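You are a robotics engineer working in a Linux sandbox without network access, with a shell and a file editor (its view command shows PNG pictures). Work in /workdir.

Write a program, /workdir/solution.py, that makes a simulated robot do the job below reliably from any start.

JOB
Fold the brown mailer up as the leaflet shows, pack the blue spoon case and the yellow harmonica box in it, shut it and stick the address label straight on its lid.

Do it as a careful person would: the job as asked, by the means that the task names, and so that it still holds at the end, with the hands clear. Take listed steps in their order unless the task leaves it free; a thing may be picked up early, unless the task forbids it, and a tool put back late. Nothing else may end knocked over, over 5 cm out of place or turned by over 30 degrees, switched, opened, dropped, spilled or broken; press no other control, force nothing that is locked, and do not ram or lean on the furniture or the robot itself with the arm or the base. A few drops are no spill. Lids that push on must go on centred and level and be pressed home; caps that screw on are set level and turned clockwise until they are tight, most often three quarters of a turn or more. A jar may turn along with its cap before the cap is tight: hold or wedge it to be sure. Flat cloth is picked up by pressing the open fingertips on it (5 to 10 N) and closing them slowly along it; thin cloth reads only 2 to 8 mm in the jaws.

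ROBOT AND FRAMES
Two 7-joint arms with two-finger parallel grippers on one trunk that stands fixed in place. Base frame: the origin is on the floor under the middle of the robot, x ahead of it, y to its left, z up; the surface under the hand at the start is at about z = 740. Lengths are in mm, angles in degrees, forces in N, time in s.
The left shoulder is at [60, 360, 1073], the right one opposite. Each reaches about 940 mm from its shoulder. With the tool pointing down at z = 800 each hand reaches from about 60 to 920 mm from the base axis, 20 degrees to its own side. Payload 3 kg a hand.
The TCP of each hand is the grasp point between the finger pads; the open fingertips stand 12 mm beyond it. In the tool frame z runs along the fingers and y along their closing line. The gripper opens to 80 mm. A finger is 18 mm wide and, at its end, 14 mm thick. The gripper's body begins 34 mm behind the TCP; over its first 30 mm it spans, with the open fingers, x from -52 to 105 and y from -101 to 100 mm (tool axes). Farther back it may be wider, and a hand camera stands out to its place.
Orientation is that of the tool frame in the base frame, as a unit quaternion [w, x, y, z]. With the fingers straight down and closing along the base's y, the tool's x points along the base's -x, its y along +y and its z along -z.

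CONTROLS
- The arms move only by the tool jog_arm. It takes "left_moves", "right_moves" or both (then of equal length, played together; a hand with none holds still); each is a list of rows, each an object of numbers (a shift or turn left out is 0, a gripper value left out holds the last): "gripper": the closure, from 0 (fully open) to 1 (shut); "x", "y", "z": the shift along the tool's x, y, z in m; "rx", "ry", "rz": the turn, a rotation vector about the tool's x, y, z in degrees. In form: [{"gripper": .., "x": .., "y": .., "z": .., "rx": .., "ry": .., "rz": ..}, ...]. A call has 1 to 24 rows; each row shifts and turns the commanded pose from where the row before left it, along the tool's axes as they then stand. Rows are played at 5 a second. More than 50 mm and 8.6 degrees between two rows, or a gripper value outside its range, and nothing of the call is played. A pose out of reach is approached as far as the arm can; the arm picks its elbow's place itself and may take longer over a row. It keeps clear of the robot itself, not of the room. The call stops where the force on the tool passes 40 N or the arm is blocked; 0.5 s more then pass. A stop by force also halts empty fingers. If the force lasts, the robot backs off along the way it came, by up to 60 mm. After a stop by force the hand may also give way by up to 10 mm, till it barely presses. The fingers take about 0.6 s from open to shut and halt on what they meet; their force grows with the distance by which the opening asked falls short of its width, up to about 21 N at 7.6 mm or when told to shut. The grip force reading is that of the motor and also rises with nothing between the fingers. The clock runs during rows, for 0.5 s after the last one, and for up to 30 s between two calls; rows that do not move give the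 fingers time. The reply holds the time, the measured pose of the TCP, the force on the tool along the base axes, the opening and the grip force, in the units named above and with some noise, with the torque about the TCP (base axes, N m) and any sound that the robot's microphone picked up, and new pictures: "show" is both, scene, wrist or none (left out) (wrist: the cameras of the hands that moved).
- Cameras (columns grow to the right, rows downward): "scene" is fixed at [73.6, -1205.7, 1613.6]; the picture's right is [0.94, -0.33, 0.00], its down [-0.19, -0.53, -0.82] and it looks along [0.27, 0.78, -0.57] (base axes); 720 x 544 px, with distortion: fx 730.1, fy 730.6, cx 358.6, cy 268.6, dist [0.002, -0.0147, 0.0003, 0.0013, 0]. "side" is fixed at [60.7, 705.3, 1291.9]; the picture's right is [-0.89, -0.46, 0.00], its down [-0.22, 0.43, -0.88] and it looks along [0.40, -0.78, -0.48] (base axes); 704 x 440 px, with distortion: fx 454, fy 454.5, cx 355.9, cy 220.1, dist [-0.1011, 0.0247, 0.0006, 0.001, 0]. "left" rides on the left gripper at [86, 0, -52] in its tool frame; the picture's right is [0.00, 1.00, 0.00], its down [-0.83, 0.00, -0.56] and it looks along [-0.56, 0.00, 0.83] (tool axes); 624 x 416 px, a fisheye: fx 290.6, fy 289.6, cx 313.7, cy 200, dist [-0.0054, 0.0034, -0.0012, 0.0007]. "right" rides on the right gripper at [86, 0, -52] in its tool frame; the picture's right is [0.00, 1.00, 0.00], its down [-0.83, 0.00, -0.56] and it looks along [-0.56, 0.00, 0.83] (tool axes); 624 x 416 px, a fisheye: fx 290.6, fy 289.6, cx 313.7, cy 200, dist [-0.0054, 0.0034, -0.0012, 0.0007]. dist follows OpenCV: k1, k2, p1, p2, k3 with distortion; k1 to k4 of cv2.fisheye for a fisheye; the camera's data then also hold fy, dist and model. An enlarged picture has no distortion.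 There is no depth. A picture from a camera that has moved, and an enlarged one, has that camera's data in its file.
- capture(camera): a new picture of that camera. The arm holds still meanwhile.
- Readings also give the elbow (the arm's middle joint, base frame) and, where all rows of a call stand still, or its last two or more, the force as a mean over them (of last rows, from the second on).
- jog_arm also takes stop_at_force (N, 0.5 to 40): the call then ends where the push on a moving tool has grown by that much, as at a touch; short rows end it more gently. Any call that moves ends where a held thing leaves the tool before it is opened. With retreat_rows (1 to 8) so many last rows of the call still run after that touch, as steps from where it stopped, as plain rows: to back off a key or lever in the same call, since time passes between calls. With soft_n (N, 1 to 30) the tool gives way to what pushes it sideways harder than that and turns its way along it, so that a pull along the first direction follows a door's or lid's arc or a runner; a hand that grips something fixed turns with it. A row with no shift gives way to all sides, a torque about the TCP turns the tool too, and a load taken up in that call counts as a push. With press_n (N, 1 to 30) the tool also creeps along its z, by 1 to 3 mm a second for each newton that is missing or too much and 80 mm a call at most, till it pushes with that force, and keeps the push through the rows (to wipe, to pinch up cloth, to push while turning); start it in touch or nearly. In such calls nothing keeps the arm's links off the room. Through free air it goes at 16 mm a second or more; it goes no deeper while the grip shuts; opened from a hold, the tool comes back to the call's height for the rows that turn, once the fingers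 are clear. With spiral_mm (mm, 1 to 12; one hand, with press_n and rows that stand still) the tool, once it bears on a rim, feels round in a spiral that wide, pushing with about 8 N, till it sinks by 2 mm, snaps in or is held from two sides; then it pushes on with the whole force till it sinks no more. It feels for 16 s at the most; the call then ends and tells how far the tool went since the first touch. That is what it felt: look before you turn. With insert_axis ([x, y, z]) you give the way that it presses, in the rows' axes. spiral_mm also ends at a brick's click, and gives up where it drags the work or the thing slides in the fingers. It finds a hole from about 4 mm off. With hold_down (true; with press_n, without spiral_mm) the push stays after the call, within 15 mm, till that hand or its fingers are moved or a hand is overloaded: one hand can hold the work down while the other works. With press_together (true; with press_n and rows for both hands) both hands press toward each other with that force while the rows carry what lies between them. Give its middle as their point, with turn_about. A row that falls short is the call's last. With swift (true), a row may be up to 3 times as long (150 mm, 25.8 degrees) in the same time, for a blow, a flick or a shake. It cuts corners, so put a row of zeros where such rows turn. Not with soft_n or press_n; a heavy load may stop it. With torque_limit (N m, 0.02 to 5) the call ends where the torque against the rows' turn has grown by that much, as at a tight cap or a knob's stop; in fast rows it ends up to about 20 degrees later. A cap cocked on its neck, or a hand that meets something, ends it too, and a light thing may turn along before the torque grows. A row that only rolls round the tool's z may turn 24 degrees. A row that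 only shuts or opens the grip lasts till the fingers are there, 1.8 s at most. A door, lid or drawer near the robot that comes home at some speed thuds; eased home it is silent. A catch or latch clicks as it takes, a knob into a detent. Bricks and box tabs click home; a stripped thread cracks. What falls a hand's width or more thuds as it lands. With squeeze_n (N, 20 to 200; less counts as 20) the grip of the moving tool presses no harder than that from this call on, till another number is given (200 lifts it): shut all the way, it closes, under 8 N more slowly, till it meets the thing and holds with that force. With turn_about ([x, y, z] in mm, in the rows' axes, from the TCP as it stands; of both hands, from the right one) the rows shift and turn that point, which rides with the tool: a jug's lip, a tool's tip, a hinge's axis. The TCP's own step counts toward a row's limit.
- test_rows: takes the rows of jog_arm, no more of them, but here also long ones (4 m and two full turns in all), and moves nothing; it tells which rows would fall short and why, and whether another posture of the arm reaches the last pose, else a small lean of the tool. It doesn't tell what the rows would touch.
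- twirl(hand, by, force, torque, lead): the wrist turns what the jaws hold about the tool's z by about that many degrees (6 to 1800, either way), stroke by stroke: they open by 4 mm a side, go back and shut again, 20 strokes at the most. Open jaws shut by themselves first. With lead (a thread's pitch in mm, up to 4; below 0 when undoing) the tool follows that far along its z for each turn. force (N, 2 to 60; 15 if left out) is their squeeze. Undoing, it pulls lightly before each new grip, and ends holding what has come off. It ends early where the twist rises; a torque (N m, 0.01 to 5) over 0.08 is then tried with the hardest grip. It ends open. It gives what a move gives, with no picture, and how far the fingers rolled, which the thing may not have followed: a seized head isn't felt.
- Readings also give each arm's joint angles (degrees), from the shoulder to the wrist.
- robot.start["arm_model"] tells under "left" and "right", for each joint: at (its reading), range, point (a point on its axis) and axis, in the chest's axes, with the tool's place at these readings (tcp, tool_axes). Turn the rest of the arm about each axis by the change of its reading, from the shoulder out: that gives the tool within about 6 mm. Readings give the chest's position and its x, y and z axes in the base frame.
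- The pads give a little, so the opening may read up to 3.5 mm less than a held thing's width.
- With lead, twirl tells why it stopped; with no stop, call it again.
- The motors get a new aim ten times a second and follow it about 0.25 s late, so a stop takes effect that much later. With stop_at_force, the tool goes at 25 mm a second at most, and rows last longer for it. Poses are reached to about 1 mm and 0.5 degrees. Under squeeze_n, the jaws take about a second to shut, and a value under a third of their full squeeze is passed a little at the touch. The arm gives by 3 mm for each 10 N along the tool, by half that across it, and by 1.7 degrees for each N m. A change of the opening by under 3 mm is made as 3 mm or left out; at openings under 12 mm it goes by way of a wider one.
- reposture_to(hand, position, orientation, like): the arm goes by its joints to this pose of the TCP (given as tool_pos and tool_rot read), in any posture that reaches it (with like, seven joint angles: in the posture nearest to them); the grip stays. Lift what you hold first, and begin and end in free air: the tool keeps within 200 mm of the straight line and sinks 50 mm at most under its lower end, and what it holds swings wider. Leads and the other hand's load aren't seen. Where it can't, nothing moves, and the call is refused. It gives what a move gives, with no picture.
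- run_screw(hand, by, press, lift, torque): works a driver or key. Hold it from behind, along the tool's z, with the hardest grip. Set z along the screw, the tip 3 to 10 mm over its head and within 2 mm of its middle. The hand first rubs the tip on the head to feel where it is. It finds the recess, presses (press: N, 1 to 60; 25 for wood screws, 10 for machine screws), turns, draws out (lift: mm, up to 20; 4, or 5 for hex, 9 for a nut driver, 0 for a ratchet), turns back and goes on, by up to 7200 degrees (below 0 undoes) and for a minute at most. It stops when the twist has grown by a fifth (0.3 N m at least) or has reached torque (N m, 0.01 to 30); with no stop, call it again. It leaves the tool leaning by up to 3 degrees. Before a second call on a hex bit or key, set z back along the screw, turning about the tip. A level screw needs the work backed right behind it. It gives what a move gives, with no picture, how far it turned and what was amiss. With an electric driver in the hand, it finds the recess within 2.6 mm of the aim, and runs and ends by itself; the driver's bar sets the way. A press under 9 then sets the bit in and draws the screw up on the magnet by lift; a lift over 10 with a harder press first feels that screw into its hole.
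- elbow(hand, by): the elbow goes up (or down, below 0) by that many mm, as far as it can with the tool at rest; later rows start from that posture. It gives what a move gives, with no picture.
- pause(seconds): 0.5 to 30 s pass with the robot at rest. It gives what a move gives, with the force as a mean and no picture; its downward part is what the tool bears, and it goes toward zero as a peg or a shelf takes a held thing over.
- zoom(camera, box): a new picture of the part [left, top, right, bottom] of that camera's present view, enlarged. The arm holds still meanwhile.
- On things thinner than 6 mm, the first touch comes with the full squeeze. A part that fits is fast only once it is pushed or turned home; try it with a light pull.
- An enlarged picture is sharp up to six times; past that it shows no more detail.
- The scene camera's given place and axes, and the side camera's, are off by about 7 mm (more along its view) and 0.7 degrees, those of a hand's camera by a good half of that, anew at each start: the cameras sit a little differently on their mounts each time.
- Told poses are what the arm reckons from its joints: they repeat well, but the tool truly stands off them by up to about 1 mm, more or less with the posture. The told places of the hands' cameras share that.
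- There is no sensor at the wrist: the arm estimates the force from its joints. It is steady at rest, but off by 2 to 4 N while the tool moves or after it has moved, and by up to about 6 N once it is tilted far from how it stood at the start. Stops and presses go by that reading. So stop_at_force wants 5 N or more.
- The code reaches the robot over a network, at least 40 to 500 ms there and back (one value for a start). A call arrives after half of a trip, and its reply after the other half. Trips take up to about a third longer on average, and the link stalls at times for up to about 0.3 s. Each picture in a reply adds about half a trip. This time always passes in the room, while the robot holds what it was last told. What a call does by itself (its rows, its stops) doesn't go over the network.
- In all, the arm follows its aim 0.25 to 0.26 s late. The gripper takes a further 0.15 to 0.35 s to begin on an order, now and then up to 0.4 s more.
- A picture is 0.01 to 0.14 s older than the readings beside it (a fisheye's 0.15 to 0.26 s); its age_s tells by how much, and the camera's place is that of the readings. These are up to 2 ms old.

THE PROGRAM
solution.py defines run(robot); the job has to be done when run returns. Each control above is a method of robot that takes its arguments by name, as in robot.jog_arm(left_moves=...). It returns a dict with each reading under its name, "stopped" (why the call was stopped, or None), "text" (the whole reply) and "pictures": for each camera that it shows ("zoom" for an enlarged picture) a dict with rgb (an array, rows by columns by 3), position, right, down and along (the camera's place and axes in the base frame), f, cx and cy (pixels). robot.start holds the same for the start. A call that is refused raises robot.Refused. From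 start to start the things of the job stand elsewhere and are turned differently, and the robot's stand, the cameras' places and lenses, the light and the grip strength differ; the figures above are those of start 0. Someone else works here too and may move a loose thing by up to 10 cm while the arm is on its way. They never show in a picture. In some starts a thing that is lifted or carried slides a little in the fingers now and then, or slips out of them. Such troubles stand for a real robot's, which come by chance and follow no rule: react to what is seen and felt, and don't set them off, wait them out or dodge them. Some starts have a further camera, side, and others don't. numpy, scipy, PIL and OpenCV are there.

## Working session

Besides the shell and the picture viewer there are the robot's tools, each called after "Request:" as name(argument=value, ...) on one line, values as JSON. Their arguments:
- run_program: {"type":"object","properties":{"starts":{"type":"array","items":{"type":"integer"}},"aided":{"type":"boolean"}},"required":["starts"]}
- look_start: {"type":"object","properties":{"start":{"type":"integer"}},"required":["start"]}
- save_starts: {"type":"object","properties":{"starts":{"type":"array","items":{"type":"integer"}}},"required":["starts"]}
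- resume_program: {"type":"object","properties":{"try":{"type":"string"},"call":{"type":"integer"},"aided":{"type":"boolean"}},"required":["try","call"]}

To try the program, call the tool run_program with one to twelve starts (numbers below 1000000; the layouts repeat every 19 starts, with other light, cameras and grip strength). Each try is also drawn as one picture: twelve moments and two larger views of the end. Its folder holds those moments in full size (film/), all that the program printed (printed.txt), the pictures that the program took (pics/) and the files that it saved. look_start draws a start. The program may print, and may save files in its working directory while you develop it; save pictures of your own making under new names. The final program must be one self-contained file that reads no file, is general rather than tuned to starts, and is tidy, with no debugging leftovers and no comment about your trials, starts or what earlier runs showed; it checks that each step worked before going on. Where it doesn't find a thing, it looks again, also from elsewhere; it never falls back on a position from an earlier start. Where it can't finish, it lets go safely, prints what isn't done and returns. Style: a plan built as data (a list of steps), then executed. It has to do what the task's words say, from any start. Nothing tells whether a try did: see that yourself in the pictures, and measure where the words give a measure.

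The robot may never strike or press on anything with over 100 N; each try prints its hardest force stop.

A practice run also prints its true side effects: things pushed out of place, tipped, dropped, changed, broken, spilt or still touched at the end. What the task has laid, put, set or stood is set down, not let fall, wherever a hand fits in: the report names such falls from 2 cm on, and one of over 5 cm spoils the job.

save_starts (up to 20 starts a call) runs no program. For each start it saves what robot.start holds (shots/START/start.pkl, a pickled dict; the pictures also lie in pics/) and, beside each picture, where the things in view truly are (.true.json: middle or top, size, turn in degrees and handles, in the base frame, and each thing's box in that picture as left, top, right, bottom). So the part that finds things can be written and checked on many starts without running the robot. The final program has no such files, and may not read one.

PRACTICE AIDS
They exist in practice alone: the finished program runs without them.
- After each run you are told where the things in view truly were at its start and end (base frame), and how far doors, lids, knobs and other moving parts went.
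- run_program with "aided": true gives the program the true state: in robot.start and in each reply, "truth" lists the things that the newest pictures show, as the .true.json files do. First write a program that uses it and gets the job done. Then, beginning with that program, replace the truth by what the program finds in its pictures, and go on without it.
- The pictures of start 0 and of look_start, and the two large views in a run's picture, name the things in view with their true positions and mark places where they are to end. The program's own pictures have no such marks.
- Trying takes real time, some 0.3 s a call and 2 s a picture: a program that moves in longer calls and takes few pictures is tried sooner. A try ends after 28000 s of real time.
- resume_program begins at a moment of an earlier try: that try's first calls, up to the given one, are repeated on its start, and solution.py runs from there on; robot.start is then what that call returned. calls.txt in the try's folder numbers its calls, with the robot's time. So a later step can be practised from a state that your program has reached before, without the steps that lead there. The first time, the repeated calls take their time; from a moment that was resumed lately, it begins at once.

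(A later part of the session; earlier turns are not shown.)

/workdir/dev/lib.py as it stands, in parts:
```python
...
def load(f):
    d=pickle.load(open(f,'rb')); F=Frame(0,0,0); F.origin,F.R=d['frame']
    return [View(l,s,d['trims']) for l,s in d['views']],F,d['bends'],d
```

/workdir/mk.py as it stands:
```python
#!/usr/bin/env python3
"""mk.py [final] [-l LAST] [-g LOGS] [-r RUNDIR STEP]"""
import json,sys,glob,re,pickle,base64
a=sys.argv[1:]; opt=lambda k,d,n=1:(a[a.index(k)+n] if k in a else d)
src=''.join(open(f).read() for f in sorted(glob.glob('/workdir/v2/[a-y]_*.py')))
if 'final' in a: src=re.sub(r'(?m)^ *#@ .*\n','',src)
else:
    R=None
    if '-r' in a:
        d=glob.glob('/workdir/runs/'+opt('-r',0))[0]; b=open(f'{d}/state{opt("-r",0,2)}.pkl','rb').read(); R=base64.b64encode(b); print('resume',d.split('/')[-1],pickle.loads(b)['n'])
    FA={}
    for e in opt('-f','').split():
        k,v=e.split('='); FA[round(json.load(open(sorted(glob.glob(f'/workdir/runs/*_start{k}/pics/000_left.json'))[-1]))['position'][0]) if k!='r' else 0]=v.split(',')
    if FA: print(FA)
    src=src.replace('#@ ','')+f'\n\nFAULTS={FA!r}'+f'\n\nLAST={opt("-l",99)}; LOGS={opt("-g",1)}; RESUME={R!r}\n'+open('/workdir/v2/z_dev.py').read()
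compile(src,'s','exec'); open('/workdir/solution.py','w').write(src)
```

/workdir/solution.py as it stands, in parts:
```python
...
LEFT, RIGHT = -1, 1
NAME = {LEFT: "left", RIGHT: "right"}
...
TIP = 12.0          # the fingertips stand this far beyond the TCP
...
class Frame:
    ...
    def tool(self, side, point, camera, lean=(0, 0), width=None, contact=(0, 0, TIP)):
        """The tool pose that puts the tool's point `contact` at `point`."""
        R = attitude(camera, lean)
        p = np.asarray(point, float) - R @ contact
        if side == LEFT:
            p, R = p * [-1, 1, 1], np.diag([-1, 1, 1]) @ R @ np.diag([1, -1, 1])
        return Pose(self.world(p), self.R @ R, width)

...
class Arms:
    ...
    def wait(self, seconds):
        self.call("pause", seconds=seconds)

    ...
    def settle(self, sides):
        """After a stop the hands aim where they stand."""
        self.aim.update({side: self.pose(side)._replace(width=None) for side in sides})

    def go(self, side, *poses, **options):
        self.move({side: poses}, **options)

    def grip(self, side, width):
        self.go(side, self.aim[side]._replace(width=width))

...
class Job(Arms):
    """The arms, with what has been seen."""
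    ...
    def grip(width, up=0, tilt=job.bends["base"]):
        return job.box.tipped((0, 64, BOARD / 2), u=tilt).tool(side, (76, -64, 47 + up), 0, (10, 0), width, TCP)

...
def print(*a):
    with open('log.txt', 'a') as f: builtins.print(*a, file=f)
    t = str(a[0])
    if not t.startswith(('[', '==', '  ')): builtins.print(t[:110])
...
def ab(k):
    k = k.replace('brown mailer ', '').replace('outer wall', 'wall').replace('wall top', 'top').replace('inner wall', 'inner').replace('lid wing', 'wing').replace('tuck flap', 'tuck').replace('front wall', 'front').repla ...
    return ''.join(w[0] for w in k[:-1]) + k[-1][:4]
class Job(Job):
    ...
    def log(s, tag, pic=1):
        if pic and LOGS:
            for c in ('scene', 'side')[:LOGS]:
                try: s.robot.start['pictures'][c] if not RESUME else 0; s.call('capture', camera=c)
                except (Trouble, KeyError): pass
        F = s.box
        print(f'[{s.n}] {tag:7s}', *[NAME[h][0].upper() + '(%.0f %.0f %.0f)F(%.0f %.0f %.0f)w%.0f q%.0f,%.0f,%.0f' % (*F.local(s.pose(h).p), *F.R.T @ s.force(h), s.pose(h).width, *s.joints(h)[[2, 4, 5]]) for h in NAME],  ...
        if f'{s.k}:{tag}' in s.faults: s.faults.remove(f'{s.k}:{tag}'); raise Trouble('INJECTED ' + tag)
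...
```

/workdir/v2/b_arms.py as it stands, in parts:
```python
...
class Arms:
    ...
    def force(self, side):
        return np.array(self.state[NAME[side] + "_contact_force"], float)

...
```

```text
truly, at the start (base frame, mm): brown mailer middle [351.0, -23.0, 741.0], turned -92.0 degrees; blue spoon case middle [570.0, 223.0, 756.0], turned 60.0 degrees; brown mailer inside top [355.0, -23.0, 743.0], turned -92.0 degrees; yellow harmonica box middle [496.0, 270.0, 757.0], turned 53.0 degrees; address label middle [420.0, -470.0, 815.0], turned -117.0 degrees; brown mailer right lid wing middle [535.0, -143.0, 741.0], turned to 0.0 degrees (shut 90.0, open 0.0); brown mailer tuck flap middle [625.0, -32.0, 741.0], turned to -0.0 degrees (shut 90.0, open 0.0); brown mailer right back ear middle [440.0, -154.0, 741.0], turned to 0.0 degrees (shut 90.0, open 0.0); brown mailer lid middle [537.0, -29.0, 741.0], turned to -0.0 degrees (shut 90.0, open 0.0); sold tray middle [533.0, 246.0, 745.0], turned 57.0 degrees; mailer leaflet middle [911.0, -133.0, 873.0], turned -87.0 degrees; brown mailer left lid wing middle [542.0, 85.0, 741.0], turned to 0.0 degrees (shut 90.0, open 0.0); brown mailer left back ear middle [448.0, 103.0, 741.0], turned to 0.0 degrees (shut 90.0, open 0.0); brown mailer back wall middle [445.0, -26.0, 741.0], turned to -0.0 degrees (shut 90.0, open 0.0); brown mailer right inner wall middle [345.0, -221.0, 741.0], turned to 0.0 degrees (shut 90.0, open 0.0); brown mailer right wall top middle [346.0, -189.0, 741.0], turned to 0.0 degrees (shut 90.0, open 0.0)
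truly, at the end (base frame, mm): brown mailer middle [465.0, -56.0, 741.0], turned -89.0 degrees; blue spoon case middle [505.0, -55.0, 754.0], turned 91.0 degrees; brown mailer inside top [469.0, -56.0, 743.0], turned -89.0 degrees; yellow harmonica box middle [445.0, -55.0, 755.0], turned 92.0 degrees; address label middle [462.0, -75.0, 800.0], turned -90.0 degrees; brown mailer right wall top middle [466.0, -156.0, 801.0], turned to 87.7 degrees (shut 90.0, open 0.0); brown mailer left wall top middle [463.0, 44.0, 801.0], turned to 88.1 degrees (shut 90.0, open 0.0); brown mailer right lid wing middle [466.0, -148.0, 776.0], turned to 90.2 degrees (shut 90.0, open 0.0); brown mailer left lid wing middle [464.0, 35.0, 776.0], turned to 92.7 degrees (shut 90.0, open 0.0); brown mailer right outer wall middle [466.0, -159.0, 771.0], turned to 89.5 degrees (shut 90.0, open 0.0); brown mailer right inner wall middle [466.0, -152.0, 772.0], turned to 91.6 degrees (shut 90.0, open 0.0); brown mailer left outer wall middle [463.0, 48.0, 771.0], turned to 89.5 degrees (shut 90.0, open 0.0); brown mailer left inner wall middle [463.0, 41.0, 772.0], turned to 91.2 degrees (shut 90.0, open 0.0); brown mailer right back ear middle [501.0, -155.0, 769.0], turned to 89.6 degrees (shut 90.0, open 0.0); brown mailer left back ear middle [498.0, 45.0, 769.0], turned to 89.6 degrees (shut 90.0, open 0.0); brown mailer right front ear middle [430.0, -156.0, 770.0], turned to 89.6 degrees (shut 90.0, open 0.0)
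truly, parts that move: brown mailer right lid wing turns from 90 (shut) to 0 (open) degrees: 0 at the start, -1.5 to 157.1 on the way, 90.2 at the end; brown mailer tuck flap turns from 90 (shut) to 0 (open) degrees: -0 at the start, -0 to 113.5 on the way, 88 at the end; brown mailer right back ear turns from 90 (shut) to 0 (open) degrees: 0 at the start, 0 to 153.7 on the way, 89.6 at the end; brown mailer lid turns from 90 (shut) to 0 (open) degrees: -0 at the start, -110.7 to 91.5 on the way, 91.5 at the end; brown mailer left lid wing turns from 90 (shut) to 0 (open) degrees: 0 at the start, -1.5 to 161.3 on the way, 92.7 at the end; brown mailer left back ear turns from 90 (shut) to 0 (open) degrees: 0 at the start, 0 to 155.9 on the way, 89.6 at the end; brown mailer back wall turns from 90 (shut) to 0 (open) degrees: -0 at the start, -0 to 107.2 on the way, 90.6 at the end; brown mailer right inner wall turns from 90 (shut) to 0 (open) degrees: 0 at the start, 0 to 112.3 on the way, 91.6 at the end
raise the front wall: stopped in row 4 (left hand): the force on the tool passed its limit at 40 N (the readin
The mailer is folded, packed, shut and labelled.

start 90: the program ran to its end; ended at 838 s after 432 calls; force stops 0; side effects: none; picture: runs/096_start90/film.png
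truly, at the start (base frame, mm): brown mailer middle [415.0, -95.0, 741.0], turned -61.0 degrees; blue spoon case middle [450.0, 367.0, 756.0], turned 145.0 degrees; brown mailer inside top [418.0, -93.0, 743.0], turned -61.0 degrees; yellow harmonica box middle [396.0, 298.0, 757.0], turned 138.0 degrees; address label middle [371.0, -423.0, 815.0], turned -87.0 degrees; brown mailer left lid wing middle [522.0, 96.0, 741.0], turned to 0.0 degrees (shut 90.0, open 0.0); sold tray middle [423.0, 332.0, 745.0], turned 142.0 degrees; brown mailer left back ear middle [432.0, 62.0, 741.0], turned to 0.0 degrees (shut 90.0, open 0.0); brown mailer right inner wall middle [512.0, -268.0, 741.0], turned to 0.0 degrees (shut 90.0, open 0.0); brown mailer tuck flap middle [654.0, 39.0, 741.0], turned to -0.0 degrees (shut 90.0, open 0.0); brown mailer right wall top middle [496.0, -240.0, 741.0], turned to 0.0 degrees (shut 90.0, open 0.0); brown mailer right back ear middle [558.0, -162.0, 741.0], turned to 0.0 degrees (shut 90.0, open 0.0); brown mailer lid middle [577.0, -5.0, 741.0], turned to 0.0 degrees (shut 90.0, open 0.0); brown mailer right outer wall middle [480.0, -211.0, 741.0], turned to 0.0 degrees (shut 90.0, open 0.0); brown mailer left inner wall middle [318.0, 77.0, 741.0], turned to 0.0 degrees (shut 90.0, open 0.0); brown mailer right lid wing middle [634.0, -103.0, 741.0], turned to 0.0 degrees (shut 90.0, open 0.0)
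truly, at the end (base frame, mm): brown mailer middle [460.0, 0.0, 741.0], turned -90.0 degrees; blue spoon case middle [500.0, 2.0, 754.0], turned 90.0 degrees; brown mailer inside top [464.0, 0.0, 743.0], turned -90.0 degrees; yellow harmonica box middle [443.0, -2.0, 755.0], turned 91.0 degrees; address label middle [457.0, -21.0, 800.0], turned -90.0 degrees; brown mailer left wall top middle [460.0, 101.0, 801.0], turned to 88.8 degrees (shut 90.0, open 0.0); brown mailer right wall top middle [460.0, -100.0, 801.0], turned to 88.0 degrees (shut 90.0, open 0.0); brown mailer left lid wing middle [460.0, 91.0, 776.0], turned to 93.7 degrees (shut 90.0, open 0.0); brown mailer right lid wing middle [460.0, -90.0, 776.0], turned to 94.3 degrees (shut 90.0, open 0.0); brown mailer left outer wall middle [460.0, 104.0, 771.0], turned to 89.5 degrees (shut 90.0, open 0.0); brown mailer right outer wall middle [460.0, -103.0, 771.0], turned to 89.5 degrees (shut 90.0, open 0.0); brown mailer left inner wall middle [460.0, 97.0, 772.0], turned to 90.5 degrees (shut 90.0, open 0.0); brown mailer right inner wall middle [460.0, -96.0, 772.0], turned to 91.3 degrees (shut 90.0, open 0.0); brown mailer left back ear middle [495.0, 100.0, 769.0], turned to 89.6 degrees (shut 90.0, open 0.0); brown mailer right back ear middle [495.0, -100.0, 769.0], turned to 89.6 degrees (shut 90.0, open 0.0); brown mailer left front ear middle [424.0, 100.0, 770.0], turned to 89.6 degrees (shut 90.0, open 0.0)
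truly, parts that move: brown mailer left lid wing turns from 90 (shut) to 0 (open) degrees: 0 at the start, -1.5 to 163.6 on the way, 93.7 at the end; brown mailer left back ear turns from 90 (shut) to 0 (open) degrees: 0 at the start, 0 to 154.9 on the way, 89.6 at the end; brown mailer right inner wall turns from 90 (shut) to 0 (open) degrees: 0 at the start, -0.1 to 108.8 on the way, 91.3 at the end; brown mailer tuck flap turns from 90 (shut) to 0 (open) degrees: -0 at the start, -0 to 113.4 on the way, 88 at the end; brown mailer right wall top turns from 90 (shut) to 0 (open) degrees: 0 at the start, -0.1 to 99 on the way, 88 at the end; brown mailer right back ear turns from 90 (shut) to 0 (open) degrees: 0 at the start, 0 to 156.1 on the way, 89.6 at the end; brown mailer lid turns from 90 (shut) to 0 (open) degrees: 0 at the start, -110.4 to 91.5 on the way, 91.5 at the end; brown mailer right outer wall turns from 90 (shut) to 0 (open) degrees: 0 at the start, 0 to 90.4 on the way, 89.5 at the end
The mailer is folded, packed, shut and labelled.

start 91: the program ran to its end; ended at 840 s after 434 calls; force stops 0; side effects: none; picture: runs/096_start91/film.png
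truly, at the start (base frame, mm): brown mailer middle [411.0, -217.0, 741.0], turned -88.0 degrees; blue spoon case middle [513.0, 204.0, 756.0], turned -44.0 degrees; brown mailer inside top [415.0, -217.0, 743.0], turned -88.0 degrees; yellow harmonica box middle [577.0, 265.0, 757.0], turned -51.0 degrees; address label middle [434.0, -564.0, 815.0], turned -71.0 degrees; label feeder middle [468.0, -553.0, 777.0], turned -71.0 degrees; brown mailer right inner wall middle [417.0, -415.0, 741.0], turned to 0.0 degrees (shut 90.0, open 0.0); brown mailer right back ear middle [507.0, -343.0, 741.0], turned to 0.0 degrees (shut 90.0, open 0.0); brown mailer right wall top middle [416.0, -383.0, 741.0], turned to 0.0 degrees (shut 90.0, open 0.0); brown mailer right outer wall middle [415.0, -350.0, 741.0], turned to 0.0 degrees (shut 90.0, open 0.0); brown mailer right lid wing middle [601.0, -325.0, 741.0], turned to 0.0 degrees (shut 90.0, open 0.0); mailer leaflet middle [840.0, -118.0, 873.0], turned -94.0 degrees; brown mailer left lid wing middle [595.0, -98.0, 741.0], turned to 0.0 degrees (shut 90.0, open 0.0); brown mailer right front ear middle [323.0, -348.0, 741.0], turned to -0.0 degrees (shut 90.0, open 0.0); brown mailer back wall middle [505.0, -214.0, 741.0], turned to -0.0 degrees (shut 90.0, open 0.0); brown mailer left back ear middle [499.0, -86.0, 741.0], turned to 0.0 degrees (shut 90.0, open 0.0)
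truly, at the end (base frame, mm): brown mailer middle [461.0, -74.0, 741.0], turned -90.0 degrees; blue spoon case middle [502.0, -72.0, 754.0], turned -91.0 degrees; brown mailer inside top [465.0, -74.0, 743.0], turned -90.0 degrees; yellow harmonica box middle [442.0, -74.0, 755.0], turned -89.0 degrees; address label middle [458.0, -94.0, 800.0], turned -90.0 degrees; brown mailer right wall top middle [461.0, -174.0, 801.0], turned to 88.2 degrees (shut 90.0, open 0.0); brown mailer left wall top middle [461.0, 26.0, 801.0], turned to 88.0 degrees (shut 90.0, open 0.0); brown mailer right lid wing middle [461.0, -165.0, 776.0], turned to 92.4 degrees (shut 90.0, open 0.0); brown mailer left lid wing middle [461.0, 17.0, 776.0], turned to 91.6 degrees (shut 90.0, open 0.0); brown mailer right outer wall middle [461.0, -178.0, 771.0], turned to 89.5 degrees (shut 90.0, open 0.0); brown mailer left outer wall middle [461.0, 30.0, 771.0], turned to 89.5 degrees (shut 90.0, open 0.0); brown mailer right inner wall middle [461.0, -170.0, 772.0], turned to 91.1 degrees (shut 90.0, open 0.0); brown mailer left inner wall middle [461.0, 22.0, 772.0], turned to 91.3 degrees (shut 90.0, open 0.0); brown mailer right back ear middle [496.0, -174.0, 769.0], turned to 89.6 degrees (shut 90.0, open 0.0); brown mailer left back ear middle [496.0, 26.0, 769.0], turned to 89.6 degrees (shut 90.0, open 0.0); brown mailer right front ear middle [425.0, -174.0, 770.0], turned to 89.6 degrees (shut 90.0, open 0.0)
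truly, parts that move: brown mailer right inner wall turns from 90 (shut) to 0 (open) degrees: 0 at the start, 0 to 107.9 on the way, 91.1 at the end; brown mailer right back ear turns from 90 (shut) to 0 (open) degrees: 0 at the start, 0 to 155.2 on the way, 89.6 at the end; brown mailer right wall top turns from 90 (shut) to 0 (open) degrees: 0 at the start, 0 to 99.2 on the way, 88.2 at the end; brown mailer right outer wall turns from 90 (shut) to 0 (open) degrees: 0 at the start, 0 to 90.4 on the way, 89.5 at the end; brown mailer right lid wing turns from 90 (shut) to 0 (open) degrees: 0 at the start, -1.5 to 161.4 on the way, 92.4 at the end; brown mailer left lid wing turns from 90 (shut) to 0 (open) degrees: 0 at the start, -1.5 to 160 on the way, 91.6 at the end; brown mailer right front ear turns from 90 (shut) to 0 (open) degrees: -0 at the start, -55.8 to 156.7 on the way, 89.6 at the end; brown mailer back wall turns from 90 (shut) to 0 (open) degrees: -0 at the start, -0 to 107.9 on the way, 90.6 at the end
The mailer is folded, packed, shut and labelled.

start 92: the program ran to its end; ended at 619 s after 336 calls; force stops 3, the hardest at 44 N; side effects: none; picture: runs/096_start92/film.png
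truly, at the start (base frame, mm): brown mailer middle [353.0, -74.0, 741.0], turned -79.0 degrees; blue spoon case middle [505.0, 298.0, 756.0], turned -72.0 degrees; brown mailer inside top [357.0, -74.0, 743.0], turned -79.0 degrees; yellow harmonica box middle [590.0, 320.0, 757.0], turned -79.0 degrees; address label middle [396.0, -412.0, 815.0], turned -74.0 degrees; sold tray middle [548.0, 309.0, 745.0], turned -75.0 degrees; brown mailer right lid wing middle [558.0, -151.0, 741.0], turned to 0.0 degrees (shut 90.0, open 0.0); brown mailer right back ear middle [467.0, -183.0, 741.0], turned to 0.0 degrees (shut 90.0, open 0.0); brown mailer left lid wing middle [515.0, 72.0, 741.0], turned to 0.0 degrees (shut 90.0, open 0.0); brown mailer lid middle [535.0, -40.0, 741.0], turned to 0.0 degrees (shut 90.0, open 0.0); brown mailer tuck flap middle [622.0, -23.0, 741.0], turned to -0.0 degrees (shut 90.0, open 0.0); brown mailer left back ear middle [419.0, 69.0, 741.0], turned to 0.0 degrees (shut 90.0, open 0.0); label feeder middle [430.0, -402.0, 777.0], turned -74.0 degrees; brown mailer back wall middle [445.0, -57.0, 741.0], turned to -0.0 degrees (shut 90.0, open 0.0); mailer leaflet middle [882.0, -64.0, 873.0], turned -92.0 degrees; brown mailer right wall top middle [384.0, -237.0, 741.0], turned to 0.0 degrees (shut 90.0, open 0.0)
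truly, at the end (base frame, mm): brown mailer middle [524.0, -8.0, 741.0], turned -91.0 degrees; blue spoon case middle [505.0, 298.0, 756.0], turned -72.0 degrees; brown mailer inside top [528.0, -8.0, 743.0], turned -91.0 degrees; yellow harmonica box middle [590.0, 320.0, 757.0], turned -79.0 degrees; address label middle [396.0, -412.0, 815.0], turned -74.0 degrees; brown mailer left back ear middle [581.0, 92.0, 781.0], turned to 89.0 degrees (shut 90.0, open 0.0); brown mailer left front ear middle [489.0, 94.0, 771.0], turned to 88.4 degrees (shut 90.0, open 0.0); brown mailer left wall top middle [528.0, 158.0, 751.0], turned to 0.3 degrees (shut 90.0, open 0.0); brown mailer left outer wall middle [527.0, 125.0, 746.0], turned to 8.5 degrees (shut 90.0, open 0.0); brown mailer left inner wall middle [529.0, 190.0, 756.0], turned to 0.0 degrees (shut 90.0, open 0.0); brown mailer left lid wing middle [657.0, 103.0, 845.0], turned to -1.2 degrees (shut 90.0, open 0.0); brown mailer right wall top middle [521.0, -150.0, 789.0], turned to 48.6 degrees (shut 90.0, open 0.0); brown mailer right inner wall middle [522.0, -123.0, 804.0], turned to 59.1 degrees (shut 90.0, open 0.0); brown mailer right outer wall middle [522.0, -131.0, 764.0], turned to 48.3 degrees (shut 90.0, open 0.0); brown mailer right front ear middle [485.0, -107.0, 771.0], turned to 89.2 degrees (shut 90.0, open 0.0); brown mailer right back ear middle [577.0, -109.0, 781.0], turned to 88.9 degrees (shut 90.0, open 0.0)
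truly, parts that move: brown mailer right lid wing turns from 90 (shut) to 0 (open) degrees: 0 at the start, -1.4 to 0.5 on the way, -1 at the end; brown mailer right back ear turns from 90 (shut) to 0 (open) degrees: 0 at the start, 0 to 155.3 on the way, 88.9 at the end; brown mailer left lid wing turns from 90 (shut) to 0 (open) degrees: 0 at the start, -1.5 to 0 on the way, -1.2 at the end; brown mailer lid turns from 90 (shut) to 0 (open) degrees: 0 at the start, -2.3 to 8.1 on the way, -1.7 at the end; brown mailer tuck flap turns from 90 (shut) to 0 (open) degrees: -0 at the start, -0 to -0 on the way, -0 at the end; brown mailer left back ear turns from 90 (shut) to 0 (open) degrees: 0 at the start, 0 to 154.8 on the way, 89 at the end; brown mailer back wall turns from 90 (shut) to 0 (open) degrees: -0 at the start, -0 to 107.7 on the way, 57.9 at the end; brown mailer right wall top turns from 90 (shut) to 0 (open) degrees: 0 at the start, 0 to 99 on the way, 48.6 at the end
fold the right side: the tabs of the right side do not click home
fold the right side: stopped in row 11 (right hand): the force on the tool passed its limit at 40 N (the readi
fold the right side: stopped in row 12 (right hand): the force on the tool passed its limit at 44 N (the readi
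fold the right side: stopped in row 12 (right hand): the force on the tool passed its limit at 43 N (the readi
Not done:
```

```bash
cd /workdir; sed 's/ q[-0-9,]*//g' runs/096_start92/log.txt | awk '/^== 7 /{f=1} f' | cut -c1-170 | grep -v '^  TEXT.*stopped\|^   at\|site\|via' | head -64
```

```text
== 7 fold the right side (call 159, 293 s) 
[164] look    sup 0.68/0.68 moved(0 0|-0.1) back~48 | box(1 2 2|0|0) 
[168] righted L(-100 24 39)F(1 0 5)w3 R(76 -63 47)F(-0 1 -1)w3 box(1 1 2|0|0) back=91
[174] look    sup 0.63/0.62 moved(-1 0|0.6) back~88 | box(2 2 1|0|0) fron=86
[177] look    sup 0.60/0.60 moved(-7 2|1.5) | box(2 1 2|-0|23) lwall=23
      rolls 88 23/88:0.41 15/89:-0.51 5/87:-0.84 23/88:0.40 23/67:-0.07 23/54:-0.27
[179] rolled  L(-116 24 37)F(1 0 2)w3 R(256 -29 101)F(1 -0 1)w0 box(-5 5 43|2|23) 
[183] astride L(-99 24 39)F(-0 -0 4)w3 R(94 -29 62)F(2 2 2)w57 box(3 3 1|0|0) rtop=73 rinne=12 rwall=90 lwall=10
[184] 240     L(-100 25 39)F(-3 1 4)w3 R(88 -30 31)F(1 -2 2)w35 box(1 3 1|0|0) rtop=99 rinne=49
[185] 250     L(-100 24 38)F(-1 1 2)w3 R(93 -29 30)F(0 -1 0)w26 box(2 3 2|0|0) rinne=59
[188] shut    L(-100 24 38)F(-2 1 4)w3 R(100 -29 36)F(1 1 -0)w13 box(3 3 3|0|1) rtop=72 rinne=102
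[189] z12     L(-100 24 38)F(-1 0 5)w3 R(100 -29 30)F(6 -2 14)w10 box(2 3 1|0|0) rtop=70 rinne=109
[190] z8      L(-100 24 38)F(-1 1 4)w3 R(100 -28 30)F(8 -3 22)w10 box(2 3 1|0|0) 
[191] z5      L(-100 24 38)F(-1 2 4)w3 R(100 -28 30)F(9 -7 30)w10 box(1 3 1|0|0) 
[194] shut    L(-100 24 38)F(-2 -1 4)w3 R(101 -29 35)F(2 0 -3)w10 box(2 2 3|-1|1) rinne=111
[195] z12     L(-100 24 38)F(-2 0 4)w3 R(101 -29 30)F(5 -4 14)w9 box(1 2 1|-1|0) 
[196] z8      L(-100 24 38)F(-2 1 3)w3 R(101 -29 30)F(8 -5 21)w9 box(1 2 1|0|0) 
[197] z5      L(-100 24 38)F(-2 1 3)w3 R(101 -28 30)F(10 -9 29)w9 box(1 2 1|0|0) 
[198] z4      L(-100 24 38)F(-2 1 3)w3 R(101 -28 30)F(10 -9 32)w9 box(1 2 1|0|0) rtop=70 rinne=110
[201] shut    L(-100 24 38)F(-0 -3 3)w3 R(101 -29 35)F(1 -1 -1)w10 box(2 2 4|-1|1) rtop=69 rinne=111
[202] z12     L(-100 24 38)F(-1 -1 1)w3 R(101 -29 30)F(6 -5 17)w9 box(2 2 1|0|0) 
[203] z8      L(-100 24 38)F(-2 -1 1)w3 R(101 -29 30)F(7 -8 26)w9 box(2 2 1|0|0) 
[204] z6      L(-100 24 38)F(-2 -1 1)w3 R(101 -29 30)F(8 -8 28)w9 box(1 2 1|0|0) rtop=70 rinne=109
[205] z5      L(-100 24 38)F(-3 -0 1)w3 R(101 -29 30)F(9 -9 31)w10 box(1 2 1|0|0) 
[208] shut    L(-99 24 38)F(0 -3 3)w3 R(101 -29 35)F(0 1 -1)w10 box(2 2 3|-1|1) rtop=69 rinne=111
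[209] z12     L(-100 24 38)F(1 -2 2)w3 R(101 -29 30)F(4 -3 16)w9 box(2 2 1|-1|0) 
[210] z8      L(-100 24 38)F(0 -1 2)w3 R(101 -28 29)F(6 -6 26)w9 box(2 2 1|-1|0) rtop=70
[211] z6      L(-100 24 38)F(1 -1 2)w3 R(101 -28 29)F(6 -7 30)w9 box(2 2 1|-1|0) rinne=110
[214] shut    L(-99 24 38)F(-2 -1 4)w3 R(101 -29 35)F(0 -1 -2)w10 box(3 2 3|-1|1) rtop=69 rinne=111
[215] z12     L(-99 24 38)F(-1 -1 4)w3 R(101 -28 30)F(5 -2 16)w9 box(2 2 1|-1|0) 
[216] z8      L(-99 24 38)F(-1 -1 3)w3 R(101 -28 30)F(5 -4 25)w9 box(2 2 1|-1|0) 
[217] z6      L(-99 24 38)F(-1 -0 3)w3 R(101 -28 30)F(6 -6 30)w9 box(2 2 1|-1|0) rtop=70 rinne=110
[220] shut    L(-99 24 38)F(1 -1 4)w3 R(102 -29 35)F(-0 -0 -0)w10 box(3 2 3|-1|1) rtop=69 rinne=111
[221] z12     L(-99 24 38)F(1 -0 3)w3 R(101 -28 30)F(3 -4 18)w9 box(2 2 1|0|0) 
[222] z8      L(-99 24 38)F(1 0 3)w3 R(101 -28 30)F(6 -4 25)w9 box(2 2 1|0|0) 
[223] z6      L(-99 24 38)F(1 0 3)w3 R(101 -28 29)F(7 -7 30)w9 box(2 2 1|0|0) rtop=70 rinne=110
fold the right side: the tabs of the right side do not click home
[224] FAILED  L(-99 24 38)F(1 -2 4)w3 R(101 -29 30)F(2 1 6)w16 box(2 2 1|0|0) rinne=105
[236] look    sup 0.58/0.55 moved(11 -7|-0.9) back~56 rwall~54 rtop~74 rinne~50 | box(-1 3 1|0|0) rbear=84 rtop=47 rinne=58 rwall=50
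[240] pinch   L(-151 26 242)F(-1 -1 0)w80 R(76 -64 48)F(0 1 4)w3 box(-0 0 2|0|0) back=57 rinne=60 rwall=44 fron=90
[245] look    sup 0.65/0.65 moved(1 0|-0.1) back~53 lid~3 | box(-1 1 2|0|0) 
[249] righted L(-101 24 39)F(-1 -2 2)w3 R(75 -63 48)F(-0 3 3)w3 box(-1 1 2|0|0) back=48
[256] look    sup 0.61/0.61 moved(-4 -2|-0.2) back~86 rwall~43 rtop~76 rinne~51 | box(3 4 1|0|0) back=91 rtop=48 fron=86
fold the right side: stopped in row 11 (right hand): the force on the tool passed its limit at 40 N (the readings are from after the stop); the commanded pose is now the 
[261] FAILED  L(-104 29 38)F(-3 1 1)w3 R(115 -26 75)F(2 1 2)w62 box(-7 6 2|-1|0) rbear=89 lbear=93 rwall=51
[271] look    sup 0.58/0.56 moved(-9 3|-1.4) back~54 rwall~52 rtop~72 rinne~54 | box(-1 3 1|1|0) lbear=89 back=58
[275] pinch   L(-131 14 242)F(-1 -1 1)w80 R(76 -65 48)F(1 0 -1)w3 box(0 -0 2|-0|0) rwall=44 fron=90
[279] look    sup 0.61/0.61 moved(1 -0|-0.5) back~52 | box(-0 0 2|1|0) back=55
[283] righted L(-100 22 38)F(-2 -0 1)w3 R(77 -64 47)F(4 2 -0)w3 box(1 0 2|-0|0) back=48
[289] look    sup 0.62/0.62 moved(-1 -4|-0.2) back~87 rwall~44 rtop~74 | box(3 4 2|-0|0) lid=-2 back=92 fron=86
fold the right side: stopped in row 12 (right hand): the force on the tool passed its limit at 44 N (the readings are from after the stop); the commanded pose is now the 
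[294] FAILED  L(-106 29 39)F(-3 1 1)w3 R(113 -28 75)F(2 0 5)w62 box(-9 6 2|-1|0) lbear=93 rwall=51
[306] look    sup 0.56/0.54 moved(-12 4|-1.6) back~54 rwall~51 rtop~73 | box(-0 3 1|0|0) lbear=89 back=57 rwall=48
[310] pinch   L(-128 11 242)F(-0 0 3)w80 R(77 -63 47)F(-0 1 1)w3 box(1 1 1|0|0) rwall=42 fron=90
[315] look    sup 0.63/0.63 moved(1 -0|-0.3) back~51 | box(-0 1 2|0|0) back=55
[319] righted L(-100 23 38)F(-4 0 1)w3 R(76 -64 46)F(3 -0 1)w3 box(-0 1 2|0|0) back=46
[327] look    sup 0.64/0.64 moved(-1 -2|0.2) back~86 rwall~43 rtop~75 | box(3 3 2|0|0) back=91 fron=86
fold the right side: stopped in row 12 (right hand): the force on the tool passed its limit at 43 N (the readings are from after the stop); the commanded pose is now the 
[332] FAILED  L(-107 30 38)F(-4 2 0)w3 R(114 -26 73)F(4 1 3)w62 box(-9 6 2|-1|0) lbear=93 rtop=50 rwall=49
Not done: fold the right side; fold the left side; lay the lid back; fold the right wing; fold the left wing; pack the spoon case; push it to the back; pack the harmonica
```

```bash
cd /workdir; for d in runs/093_* runs/096_*; do sed 's/ q[-0-9,]*//g' $d/log.txt | awk '/^== 7 /{f=1} /^== 9 /{f=0} f' | awk '/heard.*click/{c=1;next} /\] shut/{n++} /^== /{printf " | "; n=0} c&&/\] (z[0-9]+|shut)/{match($0,/F\([^)]*\)w[0-9]+ box/); s=substr($0,RSTART,RLENGTH-4); if(s!~/w3$/)  printf "%s#%d %s ", $2,n,s; else {match($0,/F\([^)]*\)w[0-9]+ R/); printf "%s#%d %s ", $2,n,substr($0,RSTART,RLENGTH-2)}; c=0}'; echo " ${d:5}"; done; grep -o '"left_grasp_force[^,]*' runs/096_start92/*.json* 2>/dev/null | head -2
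```

```text
 | z12#1 F(5 -2 12)w10  |  093_start69
 | z12#1 F(6 -7 22)w9  | z12#1 F(-10 -6 17)w9  093_start70
 | z8#2 F(1 -5 24)w10  | z8#2 F(-6 -8 26)w9  093_start71
 | z8#2 F(7 -7 21)w9  | z12#1 F(-8 -1 18)w9  093_start72
 | z12#1 F(3 -6 20)w9  | z12#1 F(-6 -3 19)w9  093_start73
 | z9#1 F(6 -7 27)w9  | z12#1 F(-7 -7 24)w9  093_start74
 | z8#1 F(4 -5 23)w9  | z9#1 F(-5 -4 22)w9  093_start75
 |  093_start76
 | z8#2 F(7 -8 25)w10  | z12#1 F(-4 -3 17)w9  093_start77
 | z9#1 F(5 -11 28)w9  | z8#1 F(-11 -9 27)w9  093_start78
 |  | shut#1 F(2 1 -3)w9 z9#1 F(-7 -9 32)w9  093_start79
 | z8#2 F(3 -7 19)w10  | z8#2 F(-8 -5 21)w9  093_start80
 |  | shut#1 F(3 2 2)w2  096_start81
 | z6#2 F(7 -8 32)w9  | z10#1 F(-9 -9 28)w9  096_start82
 | z10#1 F(6 -7 30)w9  | z8#1 F(-14 -6 29)w9  096_start83
 | z12#1 F(6 -8 24)w9  | z12#1 F(-6 -2 19)w10  096_start84
 | z10#1 F(4 -9 27)w9  |  096_start85
 | z8#2 F(6 -7 23)w9  | z12#1 F(-10 -7 26)w9  096_start86
 | z12#1 F(2 -4 21)w10  | z12#1 F(-7 -4 18)w10  096_start87
 | z8#1 F(4 -7 27)w9  | z9#1 F(-10 -8 32)w9  096_start88
 | z12#1 F(4 -6 19)w9  | z12#1 F(-7 0 14)w9  096_start89
 | z9#1 F(6 -10 26)w9  | z12#1 F(-5 -8 22)w9  096_start90
 | z12#1 F(2 -7 20)w9  | z12#1 F(-8 -4 21)w9  096_start91
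 |  096_start92
```

```bash
cd /workdir; cat > dev/exp.py <<'EOF'
"""exp.py RUN STEP CALL FIT codefile: solution.py that restores a state and runs the code"""
import sys,os,pickle,glob,textwrap
run,step,call,fitn,code=sys.argv[1:6]
os.system(f'cd /workdir; ./mk.py -g 1 -r {run} {step}')
d=pickle.load(open(glob.glob(f'/workdir/runs/{run}/fit{int(fitn):03d}.pkl')[0],'rb'))
o,R=d['frame']
open('/workdir/solution.py','a').write(f'''

def run(robot):
    job = Job(robot); job.n = {call}; job.k = {step}
    job.box.origin, job.box.R = np.array({o.tolist()}), np.array({R.tolist()}); job.bends = { {k:float(v) for k,v in d['bends'].items()} }
    job.settle(NAME); box = job.box
    def fine(tag, *keys):
        job.log(tag); print('          ', *[f"{{ab(k)}}={{v['now']}}" for k, v in job.truth.items() if 'now' in v and ab(k) in keys and v['n'] > job.n - 2])
'''+textwrap.indent(open(code).read(),'    '))
compile(open('/workdir/solution.py').read(),'s','exec')
EOF
cat > /tmp/x.py <<'EOF'
side=RIGHT; K=('rtop','rinne','rwall','fron','back','rfear','rbear')
def jaws(*way): return [box.tool(side,(u,-29,z),-90,(lean,0),w,(0,w/2,TIP)) for u,z,lean,w in way]
job.aim[side]=jaws((97.5,24,2,4))[0]
fine('start',*K); print('   grip',job.state['right_grasp_force'])
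job.go(side,*jaws((97.5,12,0,4)),step=1); fine('z12',*K)
job.go(side,*jaws((97.5,9,0,4)),step=1); fine('z9',*K)
for w in (8,12,4,15,4):
    job.grip(side,w); job.wait(0.5); fine(f'w{w}',*K); print('   grip',job.state['right_grasp_force'])
    if job.clicks: break
EOF
python3 dev/exp.py 096_start92 7 188 174 /tmp/x.py
```

```text
resume 096_start92 159
```

Request:
resume_program(try="096_start92", call=188, aided=true)

```text
start 92: the program ran to its end; ended at 376 s after 20 calls; force stops 0; side effects: sold box left back ear is still touched; sold box right side is still touched; sold box right inner is still touched; picture: runs/097_start92/film.png
truly, at the start (base frame, mm): brown mailer middle [353.0, -74.0, 741.0], turned -79.0 degrees; blue spoon case middle [505.0, 298.0, 756.0], turned -72.0 degrees; brown mailer inside top [357.0, -74.0, 743.0], turned -79.0 degrees; yellow harmonica box middle [590.0, 320.0, 757.0], turned -79.0 degrees; address label middle [396.0, -412.0, 815.0], turned -74.0 degrees; sold tray middle [548.0, 309.0, 745.0], turned -75.0 degrees; brown mailer right lid wing middle [558.0, -151.0, 741.0], turned to 0.0 degrees (shut 90.0, open 0.0); brown mailer right back ear middle [467.0, -183.0, 741.0], turned to 0.0 degrees (shut 90.0, open 0.0); brown mailer left lid wing middle [515.0, 72.0, 741.0], turned to 0.0 degrees (shut 90.0, open 0.0); brown mailer lid middle [535.0, -40.0, 741.0], turned to 0.0 degrees (shut 90.0, open 0.0); brown mailer tuck flap middle [622.0, -23.0, 741.0], turned to -0.0 degrees (shut 90.0, open 0.0); brown mailer left back ear middle [419.0, 69.0, 741.0], turned to 0.0 degrees (shut 90.0, open 0.0); label feeder middle [430.0, -402.0, 777.0], turned -74.0 degrees; brown mailer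 back wall middle [445.0, -57.0, 741.0], turned to -0.0 degrees (shut 90.0, open 0.0); mailer leaflet middle [882.0, -64.0, 873.0], turned -92.0 degrees; brown mailer right wall top middle [384.0, -237.0, 741.0], turned to 0.0 degrees (shut 90.0, open 0.0)
truly, at the end (base frame, mm): brown mailer middle [522.0, -21.0, 741.0], turned -89.0 degrees; blue spoon case middle [505.0, 298.0, 756.0], turned -72.0 degrees; brown mailer inside top [526.0, -21.0, 743.0], turned -89.0 degrees; yellow harmonica box middle [590.0, 320.0, 757.0], turned -79.0 degrees; address label middle [396.0, -412.0, 815.0], turned -74.0 degrees; brown mailer right front ear middle [486.0, -122.0, 772.0], turned to 89.6 degrees (shut 90.0, open 0.0); brown mailer left back ear middle [556.0, 79.0, 769.0], turned to 89.5 degrees (shut 90.0, open 0.0); brown mailer right outer wall middle [524.0, -124.0, 771.0], turned to 90.0 degrees (shut 90.0, open 0.0); brown mailer right inner wall middle [523.0, -118.0, 774.0], turned to 110.2 degrees (shut 90.0, open 0.0); brown mailer right wall top middle [524.0, -121.0, 802.0], turned to 69.9 degrees (shut 90.0, open 0.0); brown mailer left outer wall middle [521.0, 111.0, 746.0], turned to 9.6 degrees (shut 90.0, open 0.0); brown mailer left front ear middle [484.0, 79.0, 772.0], turned to 88.8 degrees (shut 90.0, open 0.0); brown mailer right back ear middle [558.0, -121.0, 769.0], turned to 89.6 degrees (shut 90.0, open 0.0); brown mailer left wall top middle [520.0, 144.0, 752.0], turned to 0.4 degrees (shut 90.0, open 0.0); brown mailer left lid wing middle [584.0, 94.0, 865.0], turned to -1.4 degrees (shut 90.0, open 0.0); brown mailer left inner wall middle [520.0, 176.0, 758.0], turned to 0.1 degrees (shut 90.0, open 0.0)
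truly, parts that move: brown mailer right lid wing turns from 90 (shut) to 0 (open) degrees: 0 at the start, -1.4 to 0.5 on the way, -1.3 at the end; brown mailer right back ear turns from 90 (shut) to 0 (open) degrees: 0 at the start, 0 to 155.3 on the way, 89.6 at the end; brown mailer left lid wing turns from 90 (shut) to 0 (open) degrees: 0 at the start, -1.5 to 0 on the way, -1.4 at the end; brown mailer lid turns from 90 (shut) to 0 (open) degrees: 0 at the start, -1.2 to 8.1 on the way, -1.1 at the end; brown mailer tuck flap turns from 90 (shut) to 0 (open) degrees: -0 at the start, -0 to -0 on the way, -0 at the end; brown mailer left back ear turns from 90 (shut) to 0 (open) degrees: 0 at the start, 0 to 154.8 on the way, 89.5 at the end; brown mailer back wall turns from 90 (shut) to 0 (open) degrees: -0 at the start, -0 to 107.7 on the way, 91.2 at the end; brown mailer right wall top turns from 90 (shut) to 0 (open) degrees: 0 at the start, 0 to 99 on the way, 69.9 at the end
```

```bash
cd /workdir; sed 's/ q[-0-9,]*//g' runs/097_start92/log.txt | cut -c1-170
```

```text
[189] start   L(-100 24 39)F(-2 1 4)w3 R(100 -29 36)F(1 1 -0)w13 box(3 3 3|0|1) rtop=72 rinne=102 rwall=89 lwall=10
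           rbear=89.6 rtop=71.8 rinne=101.7 rwall=89.4 rfear=89.5
   grip 15.7
[191] z12     L(-100 24 39)F(-2 2 4)w3 R(101 -29 30)F(7 -4 12)w10 box(2 3 1|0|0) rtop=69 rinne=109
           rbear=89.6 rtop=69.3 rinne=109.3 rwall=89.9 rfear=89.6
[193] z9      L(-100 24 39)F(-2 2 5)w3 R(101 -29 30)F(8 -6 20)w10 box(2 3 1|0|0) 
           rbear=89.6 rtop=69.3 rinne=109.4 rwall=89.9 rfear=89.6
[196] w8      L(-100 24 39)F(-2 1 3)w3 R(102 -29 30)F(1 -0 -1)w9 box(2 2 1|0|0) rinne=110
           rbear=89.6 rtop=69.5 rinne=110.5 rwall=90.0 rfear=89.6
   grip 6.7
[199] w12     L(-99 24 39)F(-1 0 4)w3 R(101 -29 30)F(0 0 -1)w12 box(2 2 1|0|0) rinne=107
           rbear=89.6 rtop=69.6 rinne=107.4 rwall=89.8 rfear=89.6
   grip 0.6
[202] w4      L(-99 24 39)F(-1 -0 2)w3 R(102 -29 30)F(2 -1 -1)w9 box(2 2 2|0|0) rinne=111
           rbear=89.6 rtop=69.3 rinne=110.7 rwall=90.0 rfear=89.6
   grip 9.2
[205] w15     L(-99 24 39)F(-1 -0 3)w3 R(101 -29 30)F(0 1 -1)w16 box(2 2 1|0|0) rinne=106
           rbear=89.6 rtop=70.0 rinne=105.5 rwall=89.6 rfear=89.6
   grip 0.3
[208] w4      L(-99 24 39)F(-1 -1 4)w3 R(102 -29 30)F(2 0 -1)w9 box(2 2 1|0|0) rinne=110
           rbear=89.6 rtop=69.9 rinne=110.2 rwall=90.0 rfear=89.6
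   grip 10.0
```

```bash
cd /workdir; cat > /tmp/x.py <<'EOF'
side=RIGHT; K=('rtop','rinne','rwall','fron','back','rfear','rbear')
def jaws(*way): return [box.tool(side,(u,-29,z),-90,(lean,0),w,(0,w/2,TIP)) for u,z,lean,w in way]
def at(z,w,v=-29,u=101.5): return box.tool(side,(u,v,z),-90,width=w)
job.aim[side]=jaws((97.5,24,2,4))[0]
job.go(side,*jaws((97.5,12,0,4)),step=1); fine('z12',*K)
for w in (15,12,8,0):
    job.go(side,at(19,w)); job.wait(1); job.settle([side]); fine(f'w{w}',*K)
    for z in (13,10,8):
        job.go(side,at(z,None),step=1); fine(f'z{z}',*K)
        if job.clicks or np.linalg.norm(job.force(side))>31: break
    if job.clicks: break
EOF
python3 dev/exp.py 096_start92 7 188 174 /tmp/x.py
```

```text
resume 096_start92 159
```

Request:
resume_program(try="096_start92", call=188, aided=true)

```text
start 92: the program ran to its end; ended at 384 s after 38 calls; force stops 0; side effects: sold box left back ear is still touched; sold box right side is still touched; sold box right inner is still touched; sold box right roll is still touched; picture: runs/098_start92/film.png
truly, at the start (base frame, mm): brown mailer middle [353.0, -74.0, 741.0], turned -79.0 degrees; blue spoon case middle [505.0, 298.0, 756.0], turned -72.0 degrees; brown mailer inside top [357.0, -74.0, 743.0], turned -79.0 degrees; yellow harmonica box middle [590.0, 320.0, 757.0], turned -79.0 degrees; address label middle [396.0, -412.0, 815.0], turned -74.0 degrees; sold tray middle [548.0, 309.0, 745.0], turned -75.0 degrees; brown mailer right lid wing middle [558.0, -151.0, 741.0], turned to 0.0 degrees (shut 90.0, open 0.0); brown mailer right back ear middle [467.0, -183.0, 741.0], turned to 0.0 degrees (shut 90.0, open 0.0); brown mailer left lid wing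 middle [515.0, 72.0, 741.0], turned to 0.0 degrees (shut 90.0, open 0.0); brown mailer lid middle [535.0, -40.0, 741.0], turned to 0.0 degrees (shut 90.0, open 0.0); brown mailer tuck flap middle [622.0, -23.0, 741.0], turned to -0.0 degrees (shut 90.0, open 0.0); brown mailer left back ear middle [419.0, 69.0, 741.0], turned to 0.0 degrees (shut 90.0, open 0.0); label feeder middle [430.0, -402.0, 777.0], turned -74.0 degrees; brown mailer back wall middle [445.0, -57.0, 741.0], turned to -0.0 degrees (shut 90.0, open 0.0); mailer leaflet middle [882.0, -64.0, 873.0], turned -92.0 degrees; brown mailer right wall top middle [384.0, -237.0, 741.0], turned to 0.0 degrees (shut 90.0, open 0.0)
truly, at the end (base frame, mm): brown mailer middle [523.0, -21.0, 741.0], turned -89.0 degrees; blue spoon case middle [505.0, 298.0, 756.0], turned -72.0 degrees; brown mailer inside top [527.0, -21.0, 743.0], turned -89.0 degrees; yellow harmonica box middle [590.0, 320.0, 757.0], turned -79.0 degrees; address label middle [396.0, -412.0, 815.0], turned -74.0 degrees; brown mailer right front ear middle [487.0, -121.0, 772.0], turned to 89.6 degrees (shut 90.0, open 0.0); brown mailer left back ear middle [556.0, 80.0, 769.0], turned to 89.6 degrees (shut 90.0, open 0.0); brown mailer right outer wall middle [525.0, -124.0, 771.0], turned to 90.0 degrees (shut 90.0, open 0.0); brown mailer right inner wall middle [524.0, -118.0, 774.0], turned to 110.3 degrees (shut 90.0, open 0.0); brown mailer right wall top middle [524.0, -121.0, 802.0], turned to 69.7 degrees (shut 90.0, open 0.0); brown mailer left outer wall middle [521.0, 112.0, 746.0], turned to 9.6 degrees (shut 90.0, open 0.0); brown mailer left front ear middle [484.0, 79.0, 772.0], turned to 88.8 degrees (shut 90.0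, open 0.0); brown mailer left wall top middle [520.0, 144.0, 752.0], turned to 0.4 degrees (shut 90.0, open 0.0); brown mailer left lid wing middle [584.0, 94.0, 865.0], turned to -1.4 degrees (shut 90.0, open 0.0); brown mailer left inner wall middle [520.0, 176.0, 758.0], turned to 0.1 degrees (shut 90.0, open 0.0); brown mailer front wall middle [457.0, -22.0, 771.0], turned to 86.3 degrees (shut 90.0, open 0.0)
truly, parts that move: brown mailer right lid wing turns from 90 (shut) to 0 (open) degrees: 0 at the start, 0 to 0 on the way, 0 at the end; brown mailer right back ear turns from 90 (shut) to 0 (open) degrees: 0 at the start, 0 to 0 on the way, 0 at the end; brown mailer left lid wing turns from 90 (shut) to 0 (open) degrees: 0 at the start, -1.5 to 0 on the way, -1.4 at the end; brown mailer lid turns from 90 (shut) to 0 (open) degrees: 0 at the start, 0 to 0 on the way, 0 at the end; brown mailer tuck flap turns from 90 (shut) to 0 (open) degrees: -0 at the start, -0 to -0 on the way, -0 at the end; brown mailer left back ear turns from 90 (shut) to 0 (open) degrees: 0 at the start, 0 to 89.8 on the way, 89.6 at the end; brown mailer back wall turns from 90 (shut) to 0 (open) degrees: -0 at the start, -0 to -0 on the way, -0 at the end; brown mailer right wall top turns from 90 (shut) to 0 (open) degrees: 0 at the start, 0 to 71.9 on the way, 69.7 at the end
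```

```bash
cd /workdir; sed 's/ q[-0-9,]*//g; s/L([^)]*)F([^)]*)w[0-9]* //' runs/098_start92/log.txt | cut -c1-170
```

```text
[190] z12     R(101 -29 30)F(6 -2 14)w10 box(2 3 1|0|0) rtop=70 rinne=109 rwall=90 lwall=10 fron=86
           rtop=69.5 rinne=108.7 rwall=89.9 rfear=89.6 fron=86.3
[193] w15     R(101 -29 31)F(-0 1 -1)w16 box(2 2 1|0|0) 
           rtop=69.6 rinne=108.1 rwall=89.8 rfear=89.6 fron=86.3
[195] z13     R(101 -28 30)F(1 -4 11)w16 box(2 3 1|0|0) rinne=108
           rtop=70.0 rinne=107.6 rwall=89.8 rfear=89.6 fron=86.3
[197] z10     R(101 -28 30)F(3 -6 18)w16 box(2 3 1|0|0) 
           rtop=70.2 rinne=107.3 rwall=89.7 rfear=89.6 fron=86.3
[199] z8      R(101 -28 30)F(4 -5 20)w16 box(2 3 1|0|0) rtop=70
           rtop=70.4 rinne=107.2 rwall=89.7 rfear=89.6 fron=86.3
[202] w12     R(102 -29 31)F(-2 1 -1)w12 box(3 3 2|0|0) 
           rtop=69.6 rinne=107.9 rwall=89.8 rfear=89.6 fron=86.3
[204] z13     R(102 -29 30)F(3 -2 11)w12 box(3 3 1|0|0) 
           rtop=69.8 rinne=107.7 rwall=89.8 rfear=89.6 fron=86.3
[206] z10     R(101 -28 30)F(5 -4 19)w12 box(2 3 1|0|0) 
           rtop=70.2 rinne=107.2 rwall=89.8 rfear=89.6 fron=86.3
[208] z8      R(101 -28 29)F(7 -5 24)w12 box(2 3 1|0|0) 
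           rtop=70.3 rinne=107.0 rwall=89.8 rfear=89.6 fron=86.3
[211] w8      R(101 -29 31)F(1 1 0)w9 box(2 3 2|0|0) rtop=69 rinne=111
           rtop=69.3 rinne=110.7 rwall=90.0 rfear=89.6 fron=86.3
[213] z13     R(101 -29 30)F(3 -4 14)w9 box(2 3 1|0|0) 
           rtop=69.4 rinne=110.6 rwall=90.0 rfear=89.6 fron=86.3
[215] z10     R(101 -29 30)F(4 -6 21)w9 box(2 3 1|0|0) 
           rtop=69.5 rinne=110.5 rwall=90.0 rfear=89.6 fron=86.3
[217] z8      R(101 -29 30)F(5 -8 26)w9 box(2 3 1|0|0) 
           rtop=69.9 rinne=110.1 rwall=90.0 rfear=89.6 fron=86.3
[220] w0      R(101 -29 30)F(1 1 0)w9 box(2 2 2|0|0) 
           rtop=69.7 rinne=110.4 rwall=90.0 rfear=89.6 fron=86.3
[222] z13     R(101 -28 30)F(3 -2 9)w9 box(2 3 1|0|0) 
           rtop=69.7 rinne=110.4 rwall=90.0 rfear=89.6 fron=86.3
[224] z10     R(101 -29 30)F(5 -6 20)w9 box(2 3 1|0|0) 
           rtop=69.7 rinne=110.4 rwall=90.0 rfear=89.6 fron=86.3
[226] z8      R(101 -28 30)F(6 -7 23)w9 box(2 3 1|0|0) 
           rtop=69.7 rinne=110.3 rwall=90.0 rfear=89.6 fron=86.3
```

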